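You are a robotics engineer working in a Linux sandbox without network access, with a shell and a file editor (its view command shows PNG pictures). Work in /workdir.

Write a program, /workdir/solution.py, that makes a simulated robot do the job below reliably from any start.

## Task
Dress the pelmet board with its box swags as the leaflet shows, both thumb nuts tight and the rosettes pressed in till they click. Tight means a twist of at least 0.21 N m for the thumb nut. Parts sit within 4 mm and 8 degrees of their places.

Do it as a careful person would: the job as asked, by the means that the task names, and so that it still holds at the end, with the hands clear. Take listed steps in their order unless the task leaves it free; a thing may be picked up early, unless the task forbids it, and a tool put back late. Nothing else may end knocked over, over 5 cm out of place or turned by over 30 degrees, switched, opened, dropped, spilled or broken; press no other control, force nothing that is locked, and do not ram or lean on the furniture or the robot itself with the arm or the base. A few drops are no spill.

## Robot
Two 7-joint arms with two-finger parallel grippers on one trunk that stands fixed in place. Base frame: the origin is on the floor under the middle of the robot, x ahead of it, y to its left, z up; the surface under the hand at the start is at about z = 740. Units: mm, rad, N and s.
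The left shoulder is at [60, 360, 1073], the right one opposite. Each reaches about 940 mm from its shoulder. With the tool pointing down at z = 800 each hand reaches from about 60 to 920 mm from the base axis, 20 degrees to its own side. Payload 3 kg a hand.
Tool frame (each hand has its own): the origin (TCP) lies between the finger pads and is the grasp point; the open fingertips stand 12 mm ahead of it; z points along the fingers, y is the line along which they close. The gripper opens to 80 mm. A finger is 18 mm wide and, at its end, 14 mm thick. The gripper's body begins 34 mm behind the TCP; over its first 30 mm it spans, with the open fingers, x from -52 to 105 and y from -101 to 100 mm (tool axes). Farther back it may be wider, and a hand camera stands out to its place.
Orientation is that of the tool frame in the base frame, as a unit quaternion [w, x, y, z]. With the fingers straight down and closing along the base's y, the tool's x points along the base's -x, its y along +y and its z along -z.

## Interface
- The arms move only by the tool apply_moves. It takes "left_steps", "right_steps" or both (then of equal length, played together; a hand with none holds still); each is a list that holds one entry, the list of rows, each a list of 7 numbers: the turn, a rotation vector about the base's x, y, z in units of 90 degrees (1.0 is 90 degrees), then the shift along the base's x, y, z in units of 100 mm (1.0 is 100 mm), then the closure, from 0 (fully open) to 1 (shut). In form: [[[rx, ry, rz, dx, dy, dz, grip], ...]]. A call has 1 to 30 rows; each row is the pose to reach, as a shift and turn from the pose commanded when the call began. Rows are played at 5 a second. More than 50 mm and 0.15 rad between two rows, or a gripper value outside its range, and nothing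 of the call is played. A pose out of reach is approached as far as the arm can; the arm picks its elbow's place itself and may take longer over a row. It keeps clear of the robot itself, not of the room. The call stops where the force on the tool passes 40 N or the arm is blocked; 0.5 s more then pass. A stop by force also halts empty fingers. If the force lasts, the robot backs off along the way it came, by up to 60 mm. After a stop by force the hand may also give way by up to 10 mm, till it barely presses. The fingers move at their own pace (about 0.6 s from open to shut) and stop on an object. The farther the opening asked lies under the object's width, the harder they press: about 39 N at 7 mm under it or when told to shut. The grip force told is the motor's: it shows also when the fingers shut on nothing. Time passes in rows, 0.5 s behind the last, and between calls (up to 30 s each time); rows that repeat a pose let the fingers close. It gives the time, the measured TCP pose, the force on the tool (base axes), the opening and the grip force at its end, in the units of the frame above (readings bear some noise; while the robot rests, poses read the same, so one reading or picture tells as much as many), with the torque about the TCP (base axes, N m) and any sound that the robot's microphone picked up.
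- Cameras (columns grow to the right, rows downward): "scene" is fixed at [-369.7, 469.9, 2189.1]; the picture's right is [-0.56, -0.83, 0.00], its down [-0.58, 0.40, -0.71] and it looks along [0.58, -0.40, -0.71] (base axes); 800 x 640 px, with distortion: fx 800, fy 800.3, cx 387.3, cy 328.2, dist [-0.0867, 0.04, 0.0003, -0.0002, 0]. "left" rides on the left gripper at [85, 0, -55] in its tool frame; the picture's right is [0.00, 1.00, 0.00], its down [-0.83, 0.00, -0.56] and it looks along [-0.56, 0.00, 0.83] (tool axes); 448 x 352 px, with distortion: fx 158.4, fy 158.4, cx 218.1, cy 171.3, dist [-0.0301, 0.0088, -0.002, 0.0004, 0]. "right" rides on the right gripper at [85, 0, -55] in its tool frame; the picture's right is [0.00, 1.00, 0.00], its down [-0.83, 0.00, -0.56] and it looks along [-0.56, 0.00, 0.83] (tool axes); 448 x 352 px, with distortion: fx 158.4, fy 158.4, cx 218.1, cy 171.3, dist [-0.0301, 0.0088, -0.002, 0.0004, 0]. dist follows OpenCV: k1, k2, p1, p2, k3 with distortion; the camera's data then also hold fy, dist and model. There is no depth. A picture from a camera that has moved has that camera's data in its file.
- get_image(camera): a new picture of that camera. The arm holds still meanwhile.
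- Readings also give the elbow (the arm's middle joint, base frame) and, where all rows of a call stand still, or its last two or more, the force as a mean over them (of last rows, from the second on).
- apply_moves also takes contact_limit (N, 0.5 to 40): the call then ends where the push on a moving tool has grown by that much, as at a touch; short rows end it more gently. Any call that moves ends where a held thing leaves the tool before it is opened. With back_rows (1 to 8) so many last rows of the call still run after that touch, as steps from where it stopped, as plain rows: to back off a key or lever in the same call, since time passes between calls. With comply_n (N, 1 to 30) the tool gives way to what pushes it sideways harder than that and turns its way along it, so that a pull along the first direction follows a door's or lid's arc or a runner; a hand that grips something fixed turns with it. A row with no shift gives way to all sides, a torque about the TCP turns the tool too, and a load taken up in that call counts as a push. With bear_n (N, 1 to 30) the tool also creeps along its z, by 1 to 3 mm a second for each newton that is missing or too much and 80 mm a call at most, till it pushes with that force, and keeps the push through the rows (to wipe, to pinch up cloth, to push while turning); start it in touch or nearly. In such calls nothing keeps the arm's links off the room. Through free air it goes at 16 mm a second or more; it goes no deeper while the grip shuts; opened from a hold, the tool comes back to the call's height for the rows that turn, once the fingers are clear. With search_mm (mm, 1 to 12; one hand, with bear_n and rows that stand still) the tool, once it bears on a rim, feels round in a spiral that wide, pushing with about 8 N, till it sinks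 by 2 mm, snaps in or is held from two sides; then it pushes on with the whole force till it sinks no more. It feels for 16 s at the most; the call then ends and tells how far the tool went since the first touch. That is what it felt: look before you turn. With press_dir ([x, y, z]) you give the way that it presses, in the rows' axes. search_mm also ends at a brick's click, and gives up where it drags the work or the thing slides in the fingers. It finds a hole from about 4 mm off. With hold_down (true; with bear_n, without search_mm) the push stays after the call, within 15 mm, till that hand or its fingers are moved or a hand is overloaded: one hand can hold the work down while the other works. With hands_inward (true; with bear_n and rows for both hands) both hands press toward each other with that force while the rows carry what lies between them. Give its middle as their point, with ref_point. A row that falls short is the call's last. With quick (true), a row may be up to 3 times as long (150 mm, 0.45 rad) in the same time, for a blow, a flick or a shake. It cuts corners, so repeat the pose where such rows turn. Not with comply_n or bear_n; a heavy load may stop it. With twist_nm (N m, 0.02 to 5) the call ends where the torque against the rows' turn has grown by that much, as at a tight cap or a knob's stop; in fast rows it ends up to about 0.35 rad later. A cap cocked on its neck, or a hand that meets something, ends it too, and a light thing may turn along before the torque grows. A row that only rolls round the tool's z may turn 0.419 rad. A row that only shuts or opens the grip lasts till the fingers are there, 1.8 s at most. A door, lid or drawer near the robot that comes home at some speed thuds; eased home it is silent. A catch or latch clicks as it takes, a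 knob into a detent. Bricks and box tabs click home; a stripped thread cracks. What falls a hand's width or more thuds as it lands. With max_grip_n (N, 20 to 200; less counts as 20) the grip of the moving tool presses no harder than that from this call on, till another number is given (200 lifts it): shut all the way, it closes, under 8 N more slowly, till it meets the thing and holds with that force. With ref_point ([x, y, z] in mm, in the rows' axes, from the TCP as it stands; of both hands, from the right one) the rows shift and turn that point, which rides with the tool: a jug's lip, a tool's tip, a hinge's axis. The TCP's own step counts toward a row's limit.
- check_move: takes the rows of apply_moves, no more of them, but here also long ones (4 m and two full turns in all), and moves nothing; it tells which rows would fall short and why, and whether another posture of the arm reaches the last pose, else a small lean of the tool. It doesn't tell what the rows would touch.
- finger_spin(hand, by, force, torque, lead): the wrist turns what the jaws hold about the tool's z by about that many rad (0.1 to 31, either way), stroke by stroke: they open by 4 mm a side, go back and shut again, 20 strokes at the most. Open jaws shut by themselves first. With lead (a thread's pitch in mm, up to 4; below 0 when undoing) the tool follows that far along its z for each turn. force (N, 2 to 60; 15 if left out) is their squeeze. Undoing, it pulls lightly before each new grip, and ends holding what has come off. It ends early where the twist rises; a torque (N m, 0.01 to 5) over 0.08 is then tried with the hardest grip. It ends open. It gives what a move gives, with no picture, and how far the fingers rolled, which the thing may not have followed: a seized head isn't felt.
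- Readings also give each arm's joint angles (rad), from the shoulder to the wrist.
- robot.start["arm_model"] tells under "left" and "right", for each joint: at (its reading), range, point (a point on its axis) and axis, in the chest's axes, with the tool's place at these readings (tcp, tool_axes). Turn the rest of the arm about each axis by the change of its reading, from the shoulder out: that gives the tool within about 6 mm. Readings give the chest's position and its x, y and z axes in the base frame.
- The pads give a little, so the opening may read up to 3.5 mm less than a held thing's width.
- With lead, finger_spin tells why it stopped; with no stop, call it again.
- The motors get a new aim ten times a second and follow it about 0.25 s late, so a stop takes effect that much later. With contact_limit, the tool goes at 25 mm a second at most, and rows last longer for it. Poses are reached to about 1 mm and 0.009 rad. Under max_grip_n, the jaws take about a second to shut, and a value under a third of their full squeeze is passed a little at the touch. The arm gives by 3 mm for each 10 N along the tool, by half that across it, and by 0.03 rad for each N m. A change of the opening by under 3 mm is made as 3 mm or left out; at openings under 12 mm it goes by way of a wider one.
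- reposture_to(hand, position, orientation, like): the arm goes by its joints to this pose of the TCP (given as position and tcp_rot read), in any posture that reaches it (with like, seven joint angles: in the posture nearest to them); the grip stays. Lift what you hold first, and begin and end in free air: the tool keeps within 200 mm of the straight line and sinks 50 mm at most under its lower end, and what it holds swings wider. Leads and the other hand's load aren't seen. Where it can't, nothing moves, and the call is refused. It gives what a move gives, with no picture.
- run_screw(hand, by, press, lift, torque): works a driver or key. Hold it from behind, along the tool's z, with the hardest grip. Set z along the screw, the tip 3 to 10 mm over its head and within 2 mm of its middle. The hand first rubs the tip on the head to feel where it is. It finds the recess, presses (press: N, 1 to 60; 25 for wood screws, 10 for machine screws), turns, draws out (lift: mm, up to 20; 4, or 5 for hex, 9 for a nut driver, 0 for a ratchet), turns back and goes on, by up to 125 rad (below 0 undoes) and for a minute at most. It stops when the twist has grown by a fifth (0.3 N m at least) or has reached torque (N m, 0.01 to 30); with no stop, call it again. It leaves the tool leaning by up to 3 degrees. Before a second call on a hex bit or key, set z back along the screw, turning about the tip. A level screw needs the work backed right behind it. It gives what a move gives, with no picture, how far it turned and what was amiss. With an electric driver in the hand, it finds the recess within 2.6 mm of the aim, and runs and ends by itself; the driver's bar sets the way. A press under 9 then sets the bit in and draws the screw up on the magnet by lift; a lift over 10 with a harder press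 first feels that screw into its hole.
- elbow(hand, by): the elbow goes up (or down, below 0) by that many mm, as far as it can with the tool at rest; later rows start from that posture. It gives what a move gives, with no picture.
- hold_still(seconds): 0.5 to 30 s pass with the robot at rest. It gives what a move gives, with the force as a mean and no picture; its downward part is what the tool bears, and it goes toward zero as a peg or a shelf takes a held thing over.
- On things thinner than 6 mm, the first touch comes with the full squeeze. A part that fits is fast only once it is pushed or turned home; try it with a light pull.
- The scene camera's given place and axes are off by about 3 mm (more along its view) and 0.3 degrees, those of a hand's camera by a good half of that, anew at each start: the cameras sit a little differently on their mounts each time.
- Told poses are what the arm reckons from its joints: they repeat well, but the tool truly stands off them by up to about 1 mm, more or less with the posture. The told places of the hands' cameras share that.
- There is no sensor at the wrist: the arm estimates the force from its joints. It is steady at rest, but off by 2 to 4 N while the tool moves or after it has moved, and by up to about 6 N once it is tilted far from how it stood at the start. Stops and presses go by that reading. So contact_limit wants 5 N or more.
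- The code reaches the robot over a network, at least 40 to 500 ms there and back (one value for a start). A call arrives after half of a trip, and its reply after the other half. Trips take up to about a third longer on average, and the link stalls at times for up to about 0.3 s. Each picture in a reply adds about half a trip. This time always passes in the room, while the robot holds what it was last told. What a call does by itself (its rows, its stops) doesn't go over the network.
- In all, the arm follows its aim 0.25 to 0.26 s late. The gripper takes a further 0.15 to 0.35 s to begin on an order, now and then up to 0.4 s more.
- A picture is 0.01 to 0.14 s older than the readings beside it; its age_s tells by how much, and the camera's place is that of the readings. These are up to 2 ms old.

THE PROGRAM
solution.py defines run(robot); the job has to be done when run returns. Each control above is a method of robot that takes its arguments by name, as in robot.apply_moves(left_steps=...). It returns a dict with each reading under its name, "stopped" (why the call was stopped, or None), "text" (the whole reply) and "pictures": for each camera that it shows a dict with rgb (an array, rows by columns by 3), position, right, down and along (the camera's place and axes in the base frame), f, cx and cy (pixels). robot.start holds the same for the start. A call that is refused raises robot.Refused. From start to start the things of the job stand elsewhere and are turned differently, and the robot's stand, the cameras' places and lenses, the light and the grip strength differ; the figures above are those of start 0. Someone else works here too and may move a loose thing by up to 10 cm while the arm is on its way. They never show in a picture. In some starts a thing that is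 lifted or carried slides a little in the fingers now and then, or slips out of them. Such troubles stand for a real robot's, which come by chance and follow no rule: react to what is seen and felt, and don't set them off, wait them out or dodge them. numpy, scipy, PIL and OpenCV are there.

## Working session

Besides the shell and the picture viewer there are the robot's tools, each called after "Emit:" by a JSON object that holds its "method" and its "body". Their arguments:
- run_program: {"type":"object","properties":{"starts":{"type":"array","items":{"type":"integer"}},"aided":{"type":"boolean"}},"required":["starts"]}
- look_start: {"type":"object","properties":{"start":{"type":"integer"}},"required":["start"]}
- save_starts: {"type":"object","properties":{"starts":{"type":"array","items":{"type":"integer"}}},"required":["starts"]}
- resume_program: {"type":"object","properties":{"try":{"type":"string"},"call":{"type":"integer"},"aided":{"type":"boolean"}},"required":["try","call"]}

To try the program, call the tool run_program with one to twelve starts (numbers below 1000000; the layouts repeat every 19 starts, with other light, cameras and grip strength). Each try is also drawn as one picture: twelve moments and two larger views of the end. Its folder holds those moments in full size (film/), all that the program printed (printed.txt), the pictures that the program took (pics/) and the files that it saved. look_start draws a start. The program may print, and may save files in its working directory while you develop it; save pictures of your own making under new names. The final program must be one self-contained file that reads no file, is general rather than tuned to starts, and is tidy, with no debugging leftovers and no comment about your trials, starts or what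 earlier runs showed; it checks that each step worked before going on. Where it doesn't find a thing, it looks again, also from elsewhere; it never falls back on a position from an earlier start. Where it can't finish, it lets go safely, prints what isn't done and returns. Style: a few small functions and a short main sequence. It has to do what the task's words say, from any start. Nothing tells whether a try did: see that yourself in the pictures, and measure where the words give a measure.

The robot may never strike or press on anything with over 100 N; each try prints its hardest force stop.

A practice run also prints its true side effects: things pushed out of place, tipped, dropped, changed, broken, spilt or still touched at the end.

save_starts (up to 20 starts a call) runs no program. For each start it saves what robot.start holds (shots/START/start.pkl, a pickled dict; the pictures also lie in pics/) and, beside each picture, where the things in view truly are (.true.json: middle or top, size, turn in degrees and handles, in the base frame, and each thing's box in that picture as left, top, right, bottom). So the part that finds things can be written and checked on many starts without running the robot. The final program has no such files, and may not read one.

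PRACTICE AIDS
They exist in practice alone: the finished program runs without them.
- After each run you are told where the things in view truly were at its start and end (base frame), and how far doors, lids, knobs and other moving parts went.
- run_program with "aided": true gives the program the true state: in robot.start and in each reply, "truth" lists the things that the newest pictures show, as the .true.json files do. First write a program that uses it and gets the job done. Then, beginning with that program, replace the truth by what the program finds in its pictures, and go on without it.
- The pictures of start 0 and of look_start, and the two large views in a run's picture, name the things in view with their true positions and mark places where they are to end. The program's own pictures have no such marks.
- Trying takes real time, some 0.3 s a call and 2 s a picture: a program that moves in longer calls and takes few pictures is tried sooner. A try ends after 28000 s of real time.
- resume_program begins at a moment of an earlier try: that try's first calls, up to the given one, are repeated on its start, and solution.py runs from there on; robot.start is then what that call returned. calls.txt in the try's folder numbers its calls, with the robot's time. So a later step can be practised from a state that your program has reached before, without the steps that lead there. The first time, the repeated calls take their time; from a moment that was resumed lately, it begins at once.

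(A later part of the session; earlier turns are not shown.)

```bash
cd /workdir; cat src/p2.py src/p2b.py src/p2c.py src/p2d.py
```

```text
# ---------------------------------------------------------------- vision

# Mixes of red, green and blue that bring a colour out, and the range of tint that tells it from the rest.
COLOURS = {'red': (1, -1.3, 0), 'lit red': (1, -0.9, 0), 'gold': (0, 1, -1.3), 'lit gold': (0, 1, -0.8),
           'gilt': (-0.8, 1.6, -0.8), 'brown': (1, 0, -1.6), 'dark': (-0.3, -0.4, -0.3)}
TINTS = {'red': (0.05, 0.25), 'gold': (0, 0.12), 'gilt': (0.01, 0.06), 'brown': (-0.15, 0.1)}
LAST_ROW = 288    # the gripper's body hides the rows below

# How far a guess may be off: x, y, z in mm, then about x, y, z in degrees.
LYING = 4, 4, 1, 0.05, 0.05, 3
FIXED = 2, 2, 1, 0.05, 0.05, 0.1
SHIFTED = 3, 3, 3, 0.01, 0.01, 0.01
SHAKY = 2, 2, 1, 2, 2, 4
SEATED = 1, 1, 3, 0.5, 0.5, 1
HELD = 2, 0.4, 1, 0.5, 2, 0.7
FIRM = 0.05, 0.2, 0.05, 0.2, 0.05, 0.5

Fit = namedtuple('Fit', 'pose shares')


def camera_pose(picture):
    return framed(picture['position'], [picture['right'], picture['down'], picture['along']])


class View:
    """A picture of a hand camera, balanced on the white body of the gripper."""

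    def __init__(self, picture, eye_shift=(0, 0, 0), in_front=()):
        self.to_camera, self.in_front = inv(pose(*eye_shift) @ camera_pose(picture)), list(in_front)
        self.focal = np.array([picture['f'], picture['fy']])
        self.centre = np.array([picture['cx'], picture['cy']])
        self.dist = picture['dist']
        rgb = np.asarray(picture['rgb'], np.float32)
        white = rgb[310:345, 100:350].mean((0, 1))
        self.rgb = cv2.GaussianBlur(rgb / white * white.mean() / np.median(rgb[:LAST_ROW]), (0, 0), 0.6)

    def project(self, points):
        c = carry(self.to_camera, points)
        x, y = np.moveaxis(c[..., :2] / np.maximum(c[..., 2:], 1), -1, 0).clip(-2, 2)
        k1, k2, p1, p2, k3 = self.dist
        r = x * x + y * y
        bend = 1 + r * (k1 + r * (k2 + r * k3))
        return np.stack([x * bend + 2 * p1 * x * y + p2 * (r + 2 * x * x),
                         y * bend + 2 * p2 * x * y + p1 * (r + 2 * y * y)], -1) * self.focal + self.centre

    def inside(self, pixels):
        return ((pixels > 2) & (pixels < (self.rgb.shape[1] - 3, LAST_ROW))).all(-1)

    def sample(self, pixels):
        return cv2.remap(self.rgb, pixels.astype(np.float32), None, cv2.INTER_LINEAR)

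    def tint(self, points, colour):
        pixels = self.project(points)
        return tint(self.sample(pixels), colour) * self.inside(pixels)


def tint(rgb, colour):
    """How much each pixel shows a colour, from 0 to 1, whatever the brightness."""
    return np.interp(rgb @ COLOURS[colour] / (rgb.sum(-1) + 0.1), TINTS[colour], (0, 1))


def silhouette(view, outline, T):
    """Points along the outline's rim as the view sees it, with their outward normals in the picture."""
    pixels = view.project(carry(T, outline.points))
    hull = cv2.convexHull(pixels.astype(np.float32), returnPoints=False)[:, 0]
    rim = []
    for a, b in zip(hull, np.roll(hull, -1)):
        count = int(np.clip(norm(pixels[b] - pixels[a]) / 4, 1, 40))
        share = (np.arange(count)[:, None] + 0.5) / count
        start, way = outline.points[a], outline.points[b] - outline.points[a]
        rim.append(np.c_[start + share * way, np.tile(way / (norm(way) + 1e-9), (count, 1))])
    points, ways = np.hsplit(np.vstack(rim), 2)
    along = view.project(carry(T, points + ways / 10)) - view.project(carry(T, points))
    normals = along[:, ::-1] * (1, -1) / (norm(along, axis=1)[:, None] + 1e-9)
    return points, normals


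def edges(view, outline, T, span):
    """Rim points, normals, and offset and contrast of the best colour edge within span pixels of each."""
    points, normals = silhouette(view, outline, T)
    pixels = view.project(carry(T, points))
    offsets = np.arange(-span - 1, span + 1.1, 0.25)
    profile = view.sample(pixels[:, None] + normals[:, None] * offsets[:, None]) @ COLOURS[outline.colour]
    drop, offsets = outline.sign * (profile[:, :-8] - profile[:, 8:]), offsets[4:-4]
    best = (drop * (1 - 0.3 * (offsets / span) ** 2)).argmax(1)
    contrast = drop[np.arange(len(best)), best] * (best > 0) * (best < len(offsets) - 1)
    crest = np.maximum(drop - 0.7 * contrast[:, None], 0) * (abs(offsets - offsets[best, None]) < 1.6)
    seen = view.inside(pixels)
    return points[seen], normals[seen], (crest @ offsets / (crest.sum(1) + 1e-9))[seen], contrast[seen]


def fit(view, shape, guess, slack):
    """Fits a shape to the colour edges; slack is how far the guess may be off (mm, degrees, own axes).

    Returns the pose and, for each outline, the share of its rim that lies on an edge.
    """
    step, prior = np.zeros(6), np.diag(1 / np.square(slack))
    for span in (7, 7, 5, 4, 3, 2.5, 2.5, 2.5):
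        T = guess @ twist(step)
        nudged = [guess @ twist(step + nudge) for nudge in np.eye(6) / 10]
        matrix, vector, shares = prior.copy(), -prior @ step, []
        for outline in shape:
            points, normals, offset, contrast = edges(view, outline, T, span)
            pixels = view.project(carry(T, points))
            slope = 10 * np.array([((view.project(carry(N, points)) - pixels) * normals).sum(1) for N in nudged])
            weight = np.clip(contrast / 0.04 - 0.5, 0, 1) / (1 + (4 * offset / span) ** 2) ** 2
            matrix += slope * weight @ slope.T
            vector += slope * weight @ offset
            shares.append(np.sum((contrast > 0.03) & (abs(offset) < 1)) / max(len(points), 10))
        step += np.linalg.solve(matrix, vector)
    return Fit(guess @ twist(step), np.array(shares))


def stencil(shape, yaw, half, cell):
    """A plan of the shape that is positive just inside its rims and negative just outside."""
    plan = np.zeros((2 * half + 1, 2 * half + 1), np.uint8)
    for outline in shape:
        corners = np.int32(16 * (carry(pose(yaw=yaw), outline.points)[:, 1::-1] / cell + half))
        cv2.fillConvexPoly(plan, cv2.convexHull(corners), 255 * (outline.sign > 0), cv2.LINE_AA, 4)
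    return np.float32(plan) - cv2.GaussianBlur(np.float32(plan), (0, 0), 2.5)


def search(view, shape, frame, xs, ys, yaws, cell=2.0):
    """Fits of a shape that lies level in an area of the frame's plane, the best first."""
    half = int(max(norm(outline.points[:, :2], axis=1).max() for outline in shape) / cell) + 8
    axes = [np.arange(min(ends) - half * cell, max(ends) + half * cell, cell) for ends in (xs, ys)]
    grid = np.stack(np.meshgrid(*axes, [0.0], indexing='ij'), -1)[:, :, 0]
    tint = np.float32(view.tint(carry(frame, grid), shape[0].colour))
    scores = np.array([cv2.matchTemplate(tint, stencil(shape, yaw, half, cell), cv2.TM_CCORR) for yaw in yaws])
    grid, best, fits = grid[half:-half, half:-half], scores.max(0), []
    for _ in range(5):
        i, k = np.unravel_index(best.argmax(), best.shape)
        guess = frame @ pose(*grid[i, k], yaw=yaws[scores[:, i, k].argmax()])
        found = fit(view, shape, guess, LYING)
        if all(distance(found.pose, other.pose) > 20 for other in fits):
            fits.append(found)
        best[norm(grid - grid[i, k], axis=-1) < 22] = -np.inf
    return sorted(fits, key=lambda found: -found.shares.mean())


def blot(canvas, pixels, value=1):
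    cv2.fillConvexPoly(canvas, cv2.convexHull(np.int32(16 * pixels)), value, shift=4)


def covered(view, solids):
    canvas = np.zeros(view.rgb.shape[:2], np.uint8)
    canvas[LAST_ROW:] = 1
    for solid in solids:
        blot(canvas, view.project(np.linspace(solid, solid[:, None], 9).reshape(-1, 3)))
    return cv2.dilate(canvas, np.ones((5, 5))) > 0


def clues(view, kind, known):
    """For each pixel, from -1 to 1, whether it shows a part's colour and whether a lining; 0 where known solids explain it."""
    brass = tint(view.rgb, 'gold') * tint(view.rgb, 'gilt')
    coloured = np.minimum(2 * (tint(view.rgb, 'red') if kind.shape[0].colour == 'red' else brass), 1)
    cream = np.interp(view.rgb @ (0.5, 0.5, -1) / (view.rgb.sum(-1) + 0.1), (-0.005, 0.012, 0.04, 0.06), (-1, 1, 1, 0))
    lining, explained = cream / 2 - coloured, covered(view, known)
    return np.float32([(2 * coloured - 1) * ~explained, lining * (~explained | (lining > 0))]) * ~covered(view, view.in_front)


def tally(view, clue, kind, poses):
    """For each pose of a part, the sum of the clues under it and the most that they could give.

    Nearness gains nothing, and a lining counts only beside the part's colour.
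    """
    drape = kind.body[0] if kind.cloth is None else kind.cloth
    lining = drape[drape[:, 0] > drape[:, 0].max() - 0.1]
    fronts, backs, *others = [view.project(carry(poses, solid)) for solid in (drape, lining, *kind.body[1:])]
    sums = []
    for index, eye in enumerate(inv(view.to_camera @ poses)[:, :3, 3]):
        canvas, layers = np.zeros(clue.shape[1:], np.uint8), [(pixels, 1) for pixels in (fronts, *others)]
        if kind.cloth is not None and eye[0] > lining[0, 0]:
            layers.insert(2 if eye[2] < lining[:, 2].max() else 1, (backs, 2))
        for pixels, value in layers:
            blot(canvas, pixels[index], value)
        x, y, width, height = cv2.boundingRect(canvas)
        area = np.s_[y:y + height, x:x + width]
        front, back = clue[0][area][canvas[area] == 1], clue[1][area][canvas[area] == 2]
        lined = min(back.sum(), 4 * front.clip(0).sum())
        sums.append((front.sum() + lined, np.count_nonzero(front) + np.count_nonzero(back) / 2))
    away = norm(carry(view.to_camera @ poses, [middle(kind)]), axis=-1)
    return np.array(sums) * np.minimum(away / 350, 1) ** 2


def middle(kind):
    corners = np.vstack(kind.body)
    return (corners.min(0) + corners.max(0)) / 2


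def jolt(poses, centre, spread, random):
    """The poses, each shifted and turned at random about a point of its own."""
    steps = np.tile(np.eye(4), (len(poses), 1, 1))
    size = spread * random.uniform(0.2, 1, (len(poses), 1))
    steps[:, :3, :3] = Rotation.from_rotvec(size * random.normal(size=(len(poses), 3)), degrees=True).as_matrix()
    steps[:, :3, 3] = centre - steps[:, :3, :3] @ centre + 0.7 * size * random.normal(size=(len(poses), 3))
    return poses @ steps


def turns(kind, part):
    """The pose turned step by step about the axes of each of the part's solids."""
    return np.array([part @ pose(*solid.mean(0)) @ twist((0, 0, 0, *angle * axis)) @ pose(*-solid.mean(0))
                     for solid in kind.body for axis in np.eye(3) for angle in range(0, 360, 30)])


def match(sights, kind, poses, ground=(), spread=30):
    """Improves guesses at the pose of a part that may rest on some solids. Returns the best and its fit, up to 1."""
    def score(poses, size):
        astray = (abs(clearance(kind.body, poses, ground)) - 3).clip(0) if ground else 0
        sums, most = sum(tally(view, clue, kind, poses) for view, clue in sights).T
        return sums - most * astray / (12 + size), most

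    random, scores = np.random.default_rng(), score(poses, spread)[0]
    sizes = np.r_[np.geomspace(spread, spread / 5, 14), np.geomspace(spread / 2, 1.5, 22)]
    for kept, size in zip(np.geomspace(min(len(poses), 300), 2, len(sizes)).astype(int), sizes):
        best = np.argsort(-scores)[:kept]
        trials = jolt(np.repeat(poses[best], max(400 // kept, 8), 0), middle(kind), size, random).reshape(kept, -1, 4, 4)
        trials[:, 0] = poses[best]
        scores = score(trials.reshape(-1, 4, 4), size)[0].reshape(kept, -1)
        poses, scores = trials[np.arange(kept), scores.argmax(1)], scores.max(1)
    best = poses[scores.argmax()]
    return best, scores.max() / (score(best[None], 0)[1][0] + 100)


def recheck(kind, part, sights, plane):
    """The pose of a part that may have slid a little in the xy plane of a frame; the last sight is from close by."""
    def posed(steps):
        return plane @ np.array([twist(step * (6, 6, 1, 2, 2, 6)) for step in steps]) @ inv(plane) @ part

    random, step = np.random.default_rng(), np.zeros(6)
    weights = [1 / (tally(view, clue, kind, part[None])[0, 1] + 100) / len(sights) for view, clue in sights]
    for size in np.geomspace(1.5, 0.1, 10):
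        steps = np.r_[[step], step + size * random.normal(size=(80, 6))]
        fits = sum(weight * tally(view, clue, kind, posed(steps))[:, 0] for weight, (view, clue) in zip(weights, sights))
        step = steps[(fits - 0.008 * np.square(steps).sum(1)).argmax()]
    view, (coloured, _) = sights[-1]
    seen, most = tally(view, np.array([coloured, 0 * coloured]), kind, posed([step]))[0]
    if seen < -most / 2:
        raise Trouble(f'the {kind.name} is not where it was')
    return posed([step])[0]


def guesses(sights, kind, spots, count=32000):
    """Poses of a part, many of them flat on the table, with some point of it on a spot that shows its colour well."""
    random = np.random.default_rng()
    votes = sum(map_coordinates(cv2.dilate(clue[0], np.ones((3, 3))), view.project(spots).T[::-1], order=0) for view, clue in sights)
    spots = spots[np.argsort(-votes)[np.geomspace(8, 300, count).astype(int) - 8]]
    ups = random.normal(size=(count, 3))
    ups[::2] = -random.choice(ConvexHull(np.vstack(kind.body)).equations[:, :3], count // 2)
    aheads = np.cross(ups, random.normal(size=(count, 3)))
    axes = np.stack([aheads, np.cross(ups, aheads), ups], 1)
    poses = np.tile(np.eye(4), (count, 1, 1))
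    poses[:, :3, :3] = axes / norm(axes, axis=2, keepdims=True)
    anchors = random.choice(np.vstack([np.linspace(solid.mean(0), solid, 4, endpoint=False).reshape(-1, 3) for solid in kind.body]), count)
    poses[:, :3, 3] = spots - carry(poses, anchors[:, None])[:, 0]
    over_table = carry(poses, np.vstack(kind.body))[..., 2].min(1) - LEDGE_Z - TABLE_Z
    return poses[np.argsort(np.maximum(over_table, -4 * over_table) * random.uniform(size=count))[:count // 4]]


# ---------------------------------------------------------------- grips and collisions

def fingers(opening):
    finger = FINGER + np.multiply.outer(opening / 2, (0, 1, 0))[..., None, :]
    return [finger, finger * (1, -1, 1)]


def hand(width):
    """The solids that a hand sweeps as it comes in to grip something that wide."""
    solids = fingers(np.minimum(width + PLAY, 80)) + PALM
    return [np.concatenate([solid, solid - (0, 0, WAY_IN)], -2) for solid in solids]


def facings(solid):
    normals = ConvexHull(solid.reshape(-1, *solid.shape[-2:])[0]).equations[:, :3]
    return np.unique((normals * np.sign(normals @ (1, 2.3, 4.7))[:, None]).round(3), axis=0)


def clearance(solids, poses, obstacles):
    """For each pose of the solids, how far they keep from the obstacles (up to 15 mm; below 0 where they overlap)."""
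    least = np.full(len(poses), 15.0)
    for solid in solids:
        corners, own = carry(poses, solid), facings(solid) @ poses[:, :3, :3].swapaxes(1, 2)
        for obstacle in obstacles:
            apart = np.maximum(corners.min(1) - obstacle.max(0), obstacle.min(0) - corners.max(1)).max(1)
            near = np.flatnonzero((apart < least) & (least > -10))
            if len(near):
                other = np.tile(facings(obstacle), (len(near), 1, 1))
                crossed = np.cross(own[near, :, None], other[:, None]).reshape(len(near), -1, 3)
                ways = np.concatenate([own[near], other, crossed + 1e-6], 1).swapaxes(1, 2)
                ways /= norm(ways, axis=1, keepdims=True)
                a, b = corners[near] @ ways, obstacle @ ways
                least[near] = np.minimum(least[near], np.maximum(a.min(1) - b.max(1), b.min(1) - a.max(1)).max(1))
    return least


def filling(solid):
    cells, planes = solid.min(0) + box(*[np.arange(1, length, 2) for length in np.ptp(solid, axis=0)]), ConvexHull(solid).equations
    return cells[(cells @ planes[:, :3].T + planes[:, 3]).max(1) < 0]


def pinches(solid):
    """Tool poses, widths and firmness of the grips across a solid along one of its axes, from all sides."""
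    low, size, cells = solid.min(0), np.ptp(solid, axis=0), filling(solid)
    for axis in range(3):
        across = np.arange(3) != axis
        for spot in low + size * box(*[(np.arange(count) + 0.5) / count for count in across * (size // 42) * 2 + 1]):
            aside = abs(cells - spot)[:, across].max(1)
            if aside.min() > 1.5:
                continue
            pinched = cells[aside < 8]
            extent = np.ptp(pinched, axis=0) + 2
            width, taper = extent[axis], np.ptp(cells[aside < 16, axis]) + 2 - extent[axis]
            spot[axis] = pinched[:, axis].min() + width / 2 - 1
            depths = (0, 9) if 8 * len(pinched) > 0.88 * extent.prod() else [0]
            if width < 68 and taper < 9 and extent[across].max() > 13:
                for side, angle, shallow in product(SIDES, range(0, 360, 15), depths):
                    tool = framed(spot, np.roll(np.diag([side, side, 1]), axis - 1, 1)) @ pose(pitch=angle)
                    yield tool @ pose(z=-shallow), width, taper < 5 and not shallow


def square_grips(kind):
    """The pinches that take a part as it lies, without running into it. The rosette's faces are too thin or too soft."""
    grips = []
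    for roll, solid in product(range(0, 90, 15), kind.body):
        if not roll or solid is ROSETTE.body[1] or solid is SWAG_DRAPE:
            slant = twist((0, 0, 0, roll, 0, 0))
            grips += [(slant @ tool, width, firm) for tool, width, firm in pinches(carry(inv(slant), solid))
                      if not (roll or kind is ROSETTE) or abs(tool[0, 1]) < 0.5 and width > 13]
    tools, widths, firm = map(np.array, zip(*grips))
    free = clearance(hand(widths), tools, kind.body) > 3
    return tools[free], widths[free], firm[free]


def loose_grips(kind, part, obstacles):
    """Tool poses and widths, the best first, that have any bit of a part between the pads and keep clear of the rest."""
    random = np.random.default_rng()
    cells = random.choice(np.vstack([filling(solid) for solid in kind.body]), 500)
    tools = np.tile(np.eye(4), (30000, 1, 1))
    tools[:, :3, :3], tools[:, :3, 3] = Rotation.random(len(tools)).as_matrix(), random.choice(cells, len(tools))
    for spread in (8, 6, 4, 0):
        tools = tools[(part @ tools)[:, 2, 2] < -0.6]
        x, y, z = carry(inv(tools), cells).T
        between = (abs(x) < 9) & (z < 10) & (z > -30)
        low, high = np.where(between, y, 40).min(0), np.where(between, y, -40).max(0)
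        tools[:, :3, 3] += tools[:, :3, 1] * (low + high)[:, None] / 2
        widths = (high - low + 4).clip(0)
        room = np.minimum(clearance(hand(widths), part @ tools, obstacles), clearance(hand(widths), tools, kind.body))
        askew = np.arccos(abs(tools[:, :3, 1]).max(1).clip(0, 1))
        best = np.argsort(8 * askew - 2 * room.clip(None, 3) - 2 * np.log(between.sum(0) + 1e-9))[:200]
        if not spread:
            return [(tools[i], widths[i]) for i in best[:40] if room[i] > 1 and widths[i] > 4]
        tools = np.r_[tools[best], jolt(np.repeat(tools[best], 6, 0), np.zeros(3), spread, random)]
```

```bash
cd /workdir; ls runs | tail -8; ls runs/072* | head -20; cat dev/rb.sh dev/f.sh; cat dev/log.py | head -120
```

```text
070_start243
071_start231
072_start1
072_start15
072_start3
072_start4
072_start6
072_start8
runs/072_start1:
calls.txt
film
film.png
fits.pkl
held.pkl
log.txt
matches.pkl
pics
plans.pkl
printed.txt
solution.py
v001.pkl
v002.pkl
v003.pkl
v004.pkl
v005.pkl
v006.pkl
v007.pkl
v008.pkl
#!/bin/sh
for s in $2; do echo "--- $s"; awk '/AGAIN/{p=1} p' /workdir/runs/$1_start$s/log.txt | grep -E "DROP|match.*([0-9], [0-9]+, [0-9]+, [0-9]+, [0-9]+, [0-9]+\])|PLAN|!!|row [0-9]|HELD" | grep -vE "sink/|bear/|!! the held|!!  ?stopped" | sed -E 's/ TRUE.*//; s/ [0-9]+s$//; s/centre //; s/ call [0-9]+//; s/HELD.*/HELD/; s/DROP [a-z ]*near/DROP/; s/ *c[0-9]+ match v\[[0-9, ]*, ([0-9]+)\]/ v\1/; s/\[[-0-9., ]*\], \[[-0-9., ]*\], //g; s/ down.*//; s/ *c([0-9]+) t[0-9]+ (.) [a-z_\/]* \[ *([-0-9]+)[.0-9]* +([-0-9]+)[.0-9]* +([-0-9]+).*(row [0-9]+).*/ c\1 \2 STOP \3 \4 \5 \6/; s/had to be drawn out of a corner/out/; s/the (tail|swag|bell|rosette|cover strip) //' | /workdir/dev/f.sh 70 | tr -d "'," | head -${3:-24} | tr '\n' ';'; echo; done
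#!/bin/sh
sed -E 's/ +/ /g; s/\.0([],])/\1/g; s/\[ /[/g; s/\. / /g; s/match v\[[0-9, ]*, ([0-9]+)\]/m v\1/; s/stopped in row//; s/the force on the tool (passed its limit|changed by as much as was asked)/FORCE/; s/\(the readings.*stop\)//' | cut -c1-${1:-170}


# ================= development logging (not part of the final program) =================
import pickle, sys
np.set_printoptions(suppress=True, precision=2, linewidth=200)
_LOG = open('log.txt', 'w', buffering=1)
_print = print
def _log(*a): _print(*a, file=_LOG)
_S = {'n': 0, 'bench': None, 'calls': 0, 'truth': {}}
def _six(T): return np.r_[T[:3, 3], Rotation.from_matrix(T[:3, :3]).as_rotvec(degrees=True)]
def _loc(T):
    b = _S['bench']
    return _six(T if b is None or b.board is None else inv(b.board) @ T)
_call, _view, _fit, _attempt, _binit, _search = Arm.call, Arm.view, fit, attempt, Bench.__init__, search
def _Bench(self, robot):
    _binit(self, robot); _S['bench'] = self; _truth(self.arms[0], robot.start)
Bench.__init__ = _Bench
def call(self, control, **a):
    try: r = _call(self, control, **a); _S['calls'] += 1
    except self.robot.Refused as e: _log('!! refused', control, e); raise
    l = self.reply; who = sys._getframe(2).f_code.co_name
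    q = l[self.name + '_joint angles']
    if q[3] > 3.0 or control == 'reposture_to' and sys._getframe(2).f_code.co_name == 'travel': _log(f"      q c{_S['calls']} {who}", np.array(q), _loc(self.tool)[:3])
    if r or l.get('heard') or control == 'finger_spin' or who in ('sink', 'open', 'bear', 'drag_out'):
        _log(f"  c{_S['calls']} t{l['clock']:.0f} {self.name[0]} {who}/{control[:6]}", _loc(self.tool @ DOWN), 'F', l[self.name + '_force'], 'o', self.opening, l.get('heard') or '', (r or '').replace('the force on the tool changed by as much as was asked', 'touch').replace('stopped in ', '').split(';')[0][:110], l.get('fingers rolled') or '')
    return r
def _truth(self, l):
    for t in l.get('truth', []):
        old = _S['truth'].setdefault(t['name'], [])
        c = np.r_[t['centre'], t['yaw'], t['tilt']]
        if not any(norm(o[:3] - c[:3]) < 1.5 and abs(o[4] - c[4]) < 1.5 for o in old):
            old.append(c)
            if _S['calls'] > 1: _log('      TRUTH', t['name'], c, 'tool', self.tool[:3, 3])
Arm.call = call
def look(self):
    l = self.robot.get_image(camera=self.name); _S['calls'] += 1
    self.picture = l['pictures'][self.name]; old = self.tool
    self.tool = camera_pose(self.picture) @ self.mount
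    if distance(old, self.tool) > 1.2: _log('      drift', _six(inv(old) @ self.tool))
    self.truth = l.get('truth'); _truth(self, l)
    return self.view()
Arm.look = look
def view(self):
    v = _view(self); _S['n'] += 1; v.n = _S['n']
    pickle.dump(dict(pic=self.picture, tool=self.tool, err=self.eye_error(), hand=self.name, opening=self.opening, board=_S['bench'].board, truth=getattr(self, 'truth', None)), open(f'v{v.n:03d}.pkl', 'wb'))
    return v
Arm.view = view
def fit(view, shape, guess, slack):
    f = _fit(view, shape, guess, slack); who = sys._getframe(1).f_code.co_name
    if who == '<listcomp>': who = 'measure'
    if who == '<genexpr>': who = 'view' if shape is OPEN_PADS else 'onstud'
    if slack is FIRM: who = 'firm'
    if who not in ('search', 'view', 'is_a', 'firm'):
        _log(f"  c{_S['calls']} v{view.n} {who}", 'at', _loc(f.pose) if who not in ('measure', 'firm') else '', 'moved', _six(inv(guess) @ f.pose), f.shares)
        _S.setdefault('fits', []).append((view.n, who, [tuple(o) for o in shape], guess, slack, f.pose)); pickle.dump(_S['fits'], open('fits.pkl', 'wb'))
    return f
def search(view, shape, *a, **k):
    r = _search(view, shape, *a, **k)
    if sys._getframe(2).f_code.co_name != '<listcomp>': _log(f"  c{_S['calls']} v{view.n} search", ' | '.join(f'{_loc(f.pose)[[0, 1, 5]].round(1)} {f.shares.round(1)}' for f in r[:3]))
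    return r
def attempt(step, bench, *a):
    _log('==', step.__name__, [getattr(x, 'name', x) for x in a[:2]], 'call', _S['calls'])
    r = _attempt(step, bench, *a)
    if step is survey: _log('   board', _six(bench.board), 'eye', [arm.eye_error() for arm in bench.arms])
    return r
def print(*a): _log('!!', *a); _print(f"c{_S['calls']}", *a)
_measure = Load.measure
def measure(self, view):
    _S.setdefault('held', []).append((view.n, self.kind.name, self.arm.name, self.held.copy(), self.arm.opening)); pickle.dump(_S['held'], open('held.pkl', 'wb'))
    return _measure(self, view)
Load.measure = measure
import time
_find_fallen, _plan, _recheck, _match, _sight = find_fallen, plan, recheck, match, sight
def _desc(kind, T):
    L = inv(_S['bench'].board) @ T
    return f"centre {carry(L, middle(kind))[0].round(0)} up {L[2, :3].round(2)}"
def _true(kind, T):
    c = carry(T, middle(kind))[0]; ts = [t for arm in _S['bench'].arms for t in getattr(arm, 'truth', None) or [] if kind.name in t['name']]
    if not ts: return ''
    t = min(ts, key=lambda t: norm(t['centre'] - c))
    return f"TRUE {carry(inv(_S['bench'].board), t['centre'])[0].round(0)} tilt {t['tilt']} vs {np.degrees(np.arccos(T[2, 2])):.0f}"
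def sight(view, kind, parts):
    _S['parts'] = [(k.name, k.body, T) for k, T in parts]; return _sight(view, kind, parts)
def match(sights, kind, poses, *a, **k):
    t = time.process_time(); T, q = _match(sights, kind, poses, *a, **k)
    _log(f"  c{_S['calls']} match v{[v.n for v, _ in sights]} q {q:.2f}", _desc(kind, T), _true(kind, T), ('moved %s' % _six(inv(poses[0]) @ T).round(1)) if len(poses) < 9 else '', f'{time.process_time() - t:.0f}s')
    _S.setdefault('matches', []).append(([v.n for v, _ in sights], kind.name, kind.body, None, T, poses[0], [np.int8(c[0] * 100) for _, c in sights], _S.get('parts'), [v.in_front for v, _ in sights])); pickle.dump(_S['matches'], open('matches.pkl', 'wb'))
    return T, q
def recheck(kind, part, sights, plane):
    T = _recheck(kind, part, sights, plane)
    _log(f"  c{_S['calls']} match v{[v.n for v, _ in sights]} RE", _desc(kind, T), _true(kind, T), 'moved %s' % _six(inv(part) @ T).round(0))
    _S.setdefault('matches', []).append(([v.n for v, _ in sights], kind.name, kind.body, None, T, part, [np.int8(c[0] * 100) for _, c in sights], _S.get('parts'), [v.in_front for v, _ in sights])); pickle.dump(_S['matches'], open('matches.pkl', 'wb'))
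    return T
def plan(bench, kind, part, goals, obstacles):
    t = time.process_time()
    _S.setdefault('plans', []).append((kind.name, kind.body, part, [(g.arm.name, g.tool, g.width) for g in goals], obstacles, bench.board, {k: bench.arms[0].robot.start[k] for k in bench.arms[0].robot.start if k != 'truth'})); pickle.dump(_S['plans'], open('plans.pkl', 'wb'))
    found = _plan(bench, kind, part, goals, obstacles)
    if not found: return _log('   PLAN none', f'{time.process_time() - t:.0f}s')
    chain, route = found
    _log('   PLAN', [(g.arm.name[0] + 'L' * g.loose, g.tool[:3, 3].round(0).tolist(), g.tool[:3, 2].round(1).tolist(), round(g.width)) for g in chain], 'down', (part @ chain[0].tool)[:3, 2].round(2), 'out', (_S['bench'].local(route[1]) - _S['bench'].local(part)).round(0), f'{time.process_time() - t:.0f}s')
    return chain, route

_move0 = Arm.move
def _audit(self, goal, stride=40, **options):
    b = _S['bench']
    if b.board is not None and min(goal[2, 3], self.tool[2, 3]) < SAFE_Z + 20 and stride > 5 and 'contact_limit' not in options:
        sh, tu = gap(self.tool, goal); n = int(norm(sh) / 12) + 2; Ts = np.tile(self.tool, (n, 1, 1))
        for k, a in enumerate(np.linspace(0, 1, n)): Ts[k, :3, 3] += a * sh; Ts[k, :3, :3] = Rotation.from_rotvec(a * tu, degrees=True).as_matrix() @ self.tool[:3, :3]
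        c = clearance(PALM, Ts, b.obstacles())
        if c.min() < 5: _log(f"   TIGHT c{_S['calls']} {sys._getframe(1).f_code.co_name}/{sys._getframe(2).f_code.co_name} {c.min():.0f} at", _loc(Ts[c.argmin()])[:3].round(0))
    return _move0(self, goal, stride, **options)
Arm.move = _audit
```

```bash
cd /workdir
dev/rb.sh 072 "1 3 4 6 8 15" 26; cat dev/x31.py dev/x32.py dev/drop.py dev/x29.py
```

```text
--- 1
 DROP [-42 256 28.]; v40 q 0.67 [-74 260 -150.] up [0.98 0.21 0.07]; PLAN [(r 12) (l 62) (r 50)]; HELD; DROP [-42 201 38.]; v58 q 0.71 [9 220 -147.] up [0.97 -0.24 -0.1 ]; PLAN [(rL 65)];!! out; v69 q 0.00 [-13 101 -95.] up [-0.41 -0.2 0.89];!! is not to be found on the bench; v79 q 0.00 [-16 46 -74.] up [-0.23 0.96 0.14];!! is not to be found on the bench; v89 q 0.00 [-295 394 49.] up [0.18 -0.3 -0.93];!! is not to be found on the bench;
--- 3
 DROP [-42 229 32.]; v46 q 0.75 [-49 186 -178.] up [-0.97 0.05 0.24]; PLAN [(rL 52)]; c230 r STOP -64 123 -142 row 11; v57 q 0.75 [-47 188 -178.] up [-0.97 0.05 0.24]; PLAN [(rL 39)];!! the fingers missed the tail; v68 q 0.77 [-36 190 -178.] up [-0.96 0.06 0.26]; PLAN [(rL 38)];!! out; v79 q 0.88 [-133 203 -161.] up [-0.96 0.05 0.29]; PLAN [(l 62) (r 50)];!! MEASURE is no longer as it was gripped;!! is no longer as it was gripped; c395 r STOP -69 -530 -52 row 3;
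--- 4
 c170 l STOP -5 309 19 row 6; DROP [-43 229 32.]; v47 q 0.80 [-34 163 -175.] up [-0.98 0.06 0.2 ]; PLAN [(rL 52)];!! out; v58 q 0.83 [-150 197 -163.] up [-0.95 -0.11 0.31]; PLAN [(l 62) (r 50)]; HELD;!! the right hand cannot reach; c324 r STOP -69 -530 -48 row 24; v73 q 0.44 [-75 -553 -153.] up [0.04 1 -0 ]; PLAN [(r 10) (l 50)]; HELD; DROP [-19 -309 16.]; v93 q 0.67 [-104 -317 -151.] up [0.99 0.04 -0.11];!! lies out of reach; v103 q 0.67 [-103 -317 -153.] up [1 -0.01 -0.08];!! lies out of reach;
--- 6
 DROP [-42 229 32.]; v44 q 0.64 [-82 212 -152.] up [0.95 0.25 0.19]; PLAN [(r 12) (l 62) (r 50)]; HELD;!! the right hand cannot reach; c270 r STOP -69 -529 -51 row 3; v62 q 0.26 [-75 -555 -155.] up [-0.01 1 0 ]; PLAN [(r 10) (l 50)]; HELD; DROP [-42 -256 27.]; v82 q 0.75 [-49 -249 -178.] up [-0.98 -0.02 0.21]; PLAN [(rL 38)]; c406 r STOP -74 -180 -137 row 11; v93 q 0.74 [-48 -250 -177.] up [-0.98 -0.03 0.21]; PLAN [(rL 62)];!! out; v104 q 0.84 [-147 -235 -168.] up [-0.91 -0.15 0.39]; PLAN [(r 64) (l 62) (r 50)];!! the fingers missed the tail; c515 r STOP -69 -529 -49 row 24; v118 q 0.73 [-27 -604 -178.] up [-0.96 -0.06 0.26]; PLAN [(r 62) (l 64) (r 50)]; HELD; DROP [-42 -256 27.]; v136 q 0.76 [-54 -257 -152.] up [0.03 -1 -0.03]; PLAN [(rL 50)];
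--- 8
 DROP [-41 311 18.]; v40 q 0.78 [-53 280 -153.] up [0 1 -0.02]; PLAN [(r 12) (l 30) (r 50)];!! is not where it was; c253 l STOP -69 529 -47 row 24; v57 q 0.52 [-64 548 -162.] up [0.98 0.17 0.13]; PLAN [(l 64) (r 50)];!! the fingers missed the tail; v68 q 0.50 [-56 552 -161.] up [0.96 0.21 0.16]; PLAN [(l 64) (r 50)];!! the fingers missed the tail;
--- 15
 DROP [-20 310 16.]; v40 q 0.66 [-57 313 -157.] up [1 -0.01 -0.06]; PLAN [(r 12) (l 62) (r 50)]; HELD; DROP [-43 310 17.]; v58 q 0.72 [-73 301 -179.] up [-0.97 0.01 0.22];!! lies out of reach; v68 q 0.72 [-73 301 -178.] up [-0.97 0 0.23];!! lies out of reach;

def _drops(robot, firsts, last, per=2, most=5):
    global print
    _seed(robot); rng = _D['rng']; first = rng.choice(firsts); bench = Bench(robot); print = lambda *a: _log('!!', *a)
    for number, (_, step, *a) in enumerate(STEPS[:last + 1]):
        if number < first or step in (tighten, press_rosette): attempt(step, bench, *a); continue
        _log('== AGAIN', STEPS[number][0]); _print(STEPS[number][0], end=': ')
        most -= per
        if not _again(bench, number, per, rng.integers(1000)) or most <= 0: break


def run(robot): _drops(robot, (5,), 6, 2, 4)


# ================= drop injector (experiments only) =================
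import zlib
_D = {'plan': {}, 'rng': None}
_LEN = {'swag': 380, 'bell': 530, 'tail': 250, 'cover strip': 370, 'thumb nut': 520, 'rosette': 480}
_move = Arm.move
def _drop_move(self, goal, stride=40, **options):
    load = self.load
    if load is None or sys._getframe(1).f_code.co_name != 'carry' or sys._getframe(2).f_code.co_name in ('retrieve', 'clear_nuts'): return _move(self, goal, stride, **options)
    if not hasattr(load, 'left'):
        load.left = _D['rng'].uniform(*_D.get('range', (0.12, 1))) * _LEN[load.kind.name] if _D['plan'].pop(load.kind.name, 0) else 1e9
    d = distance(self.tool, goal)
    if d < load.left: load.left -= d; return _move(self, goal, stride, **options)
    shift, turn = gap(self.tool, goal); rows = int(max(d / 35, norm(turn) / 7)) + 1
    whole = np.r_[turn / 90, shift / 100]; at = int(load.left / d * rows); loose = 1 - min(load.grip.width + 14, 80) / 80
    path = [(whole * min(r, at + 2, rows) / rows).tolist() + [loose if r > at else 1.0] for r in range(1, at + 5)]
    self.call('apply_moves', **{self.name + '_steps': [path]})
    self.call('hold_still', seconds=1.5)
    _log('   DROP', load.kind.name, 'near', _loc(self.tool @ load.held)[:3].round(0), 'call', _S['calls'])
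    self.closure = loose; self.open(0)
    raise Trouble('the held thing left the tool')
Arm.move = _drop_move
def _seed(robot): _D['rng'] = np.random.default_rng(zlib.crc32(np.asarray(robot.start['pictures']['right']['position']).tobytes()))
def _run(robot, steps, names):
    _seed(robot); bench = Bench(robot)
    for number in steps:
        _, step, *a = STEPS[number]
        name = a[0].name if step is hang else {lay_strip: 'cover strip', set_nut: 'thumb nut', set_rosette: 'rosette'}.get(step)
        _D['plan'] = {name: 1} if name in names else {}; _D['kind'] = None
        if step in (tighten, press_rosette) and _D.get('failed') == number - 1: continue
        try: attempt(step, bench, *a)
        except (Trouble, Enough) as t:
            _print('GAVE UP', number, t); _D['kind'] = None; _D['failed'] = number
            if number < 8: break
    else: _print('ALL DONE')
_retrieve = retrieve
class Enough(Exception): pass
def retrieve(bench, kind, *a):
    _D['n'] = _D.get('n', 0) + 1 if _D.get('kind') is kind else 1
    _D['kind'] = kind
    if _D['n'] > 2: raise Enough('enough')
    return _retrieve(bench, kind, *a)

# ================= repeated drops of one part (experiments only) =================
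def _again(bench, number, drops, seed, span=(0.05, 0.92)):
    _, step, *a = STEPS[number]; rng = _D['rng'] = np.random.default_rng(seed); st = {'left': drops, 'route': None}
    put_on = Load.put_on
    def patched(load, *b, **k):
        if st['route'] is None: st['route'] = [T for T in load.route if bench.local(T)[2] > -175][load.kind.name != 'tail':]
        else:
            view = load.arm.look(); before = load.held
            try: load.measure(view)
            except Trouble as t: _log('!! MEASURE', t); raise
            _log('   HELD', _true(load.kind, load.arm.tool @ load.held), 'est', carry(inv(bench.board) @ load.arm.tool @ load.held, middle(load.kind))[0].round(0))
        if st['left'] == 0: return put_on(load, *b, **k)
        st['left'] -= 1; route = st['route']; legs = np.array([distance(p, q) for p, q in zip(route, route[1:])])
        at = rng.uniform(*span) * legs.sum(); first = np.searchsorted(legs.cumsum(), at)
        load.left = 1e9; load.carry(*route[first:][::-1]); load.left = at - legs[:first].sum(); load.carry(*route[first + 1:])
    Load.put_on = patched
    find = Bench.find
    def only_one(self, kind, lookouts, count=1):
        if kind is ROSETTE and st['route'] is not None: raise Lost('dropped')
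        return find(self, kind, lookouts, count)
    Bench.find = only_one
    try:
        fails = 0
        while fails < 3:
            try: _D['n'] = 0; step(bench, *a); _print('PLACED after', drops - st['left'], 'drops'); return True
            except Trouble as t:
                fails = 0 if 'left the tool' in str(t) else fails + 1 + ('out of reach' in str(t)) * 0.6 - ('drawn out' in str(t)) * 0.4
                print(t)
                for arm in bench.arms:
                    if arm.load:
                        with suppress(Trouble): arm.load.put_back(bench.board)
        _print('LOST after', drops - st['left'], 'drops')
    finally: Load.put_on = put_on; Bench.find = find
```

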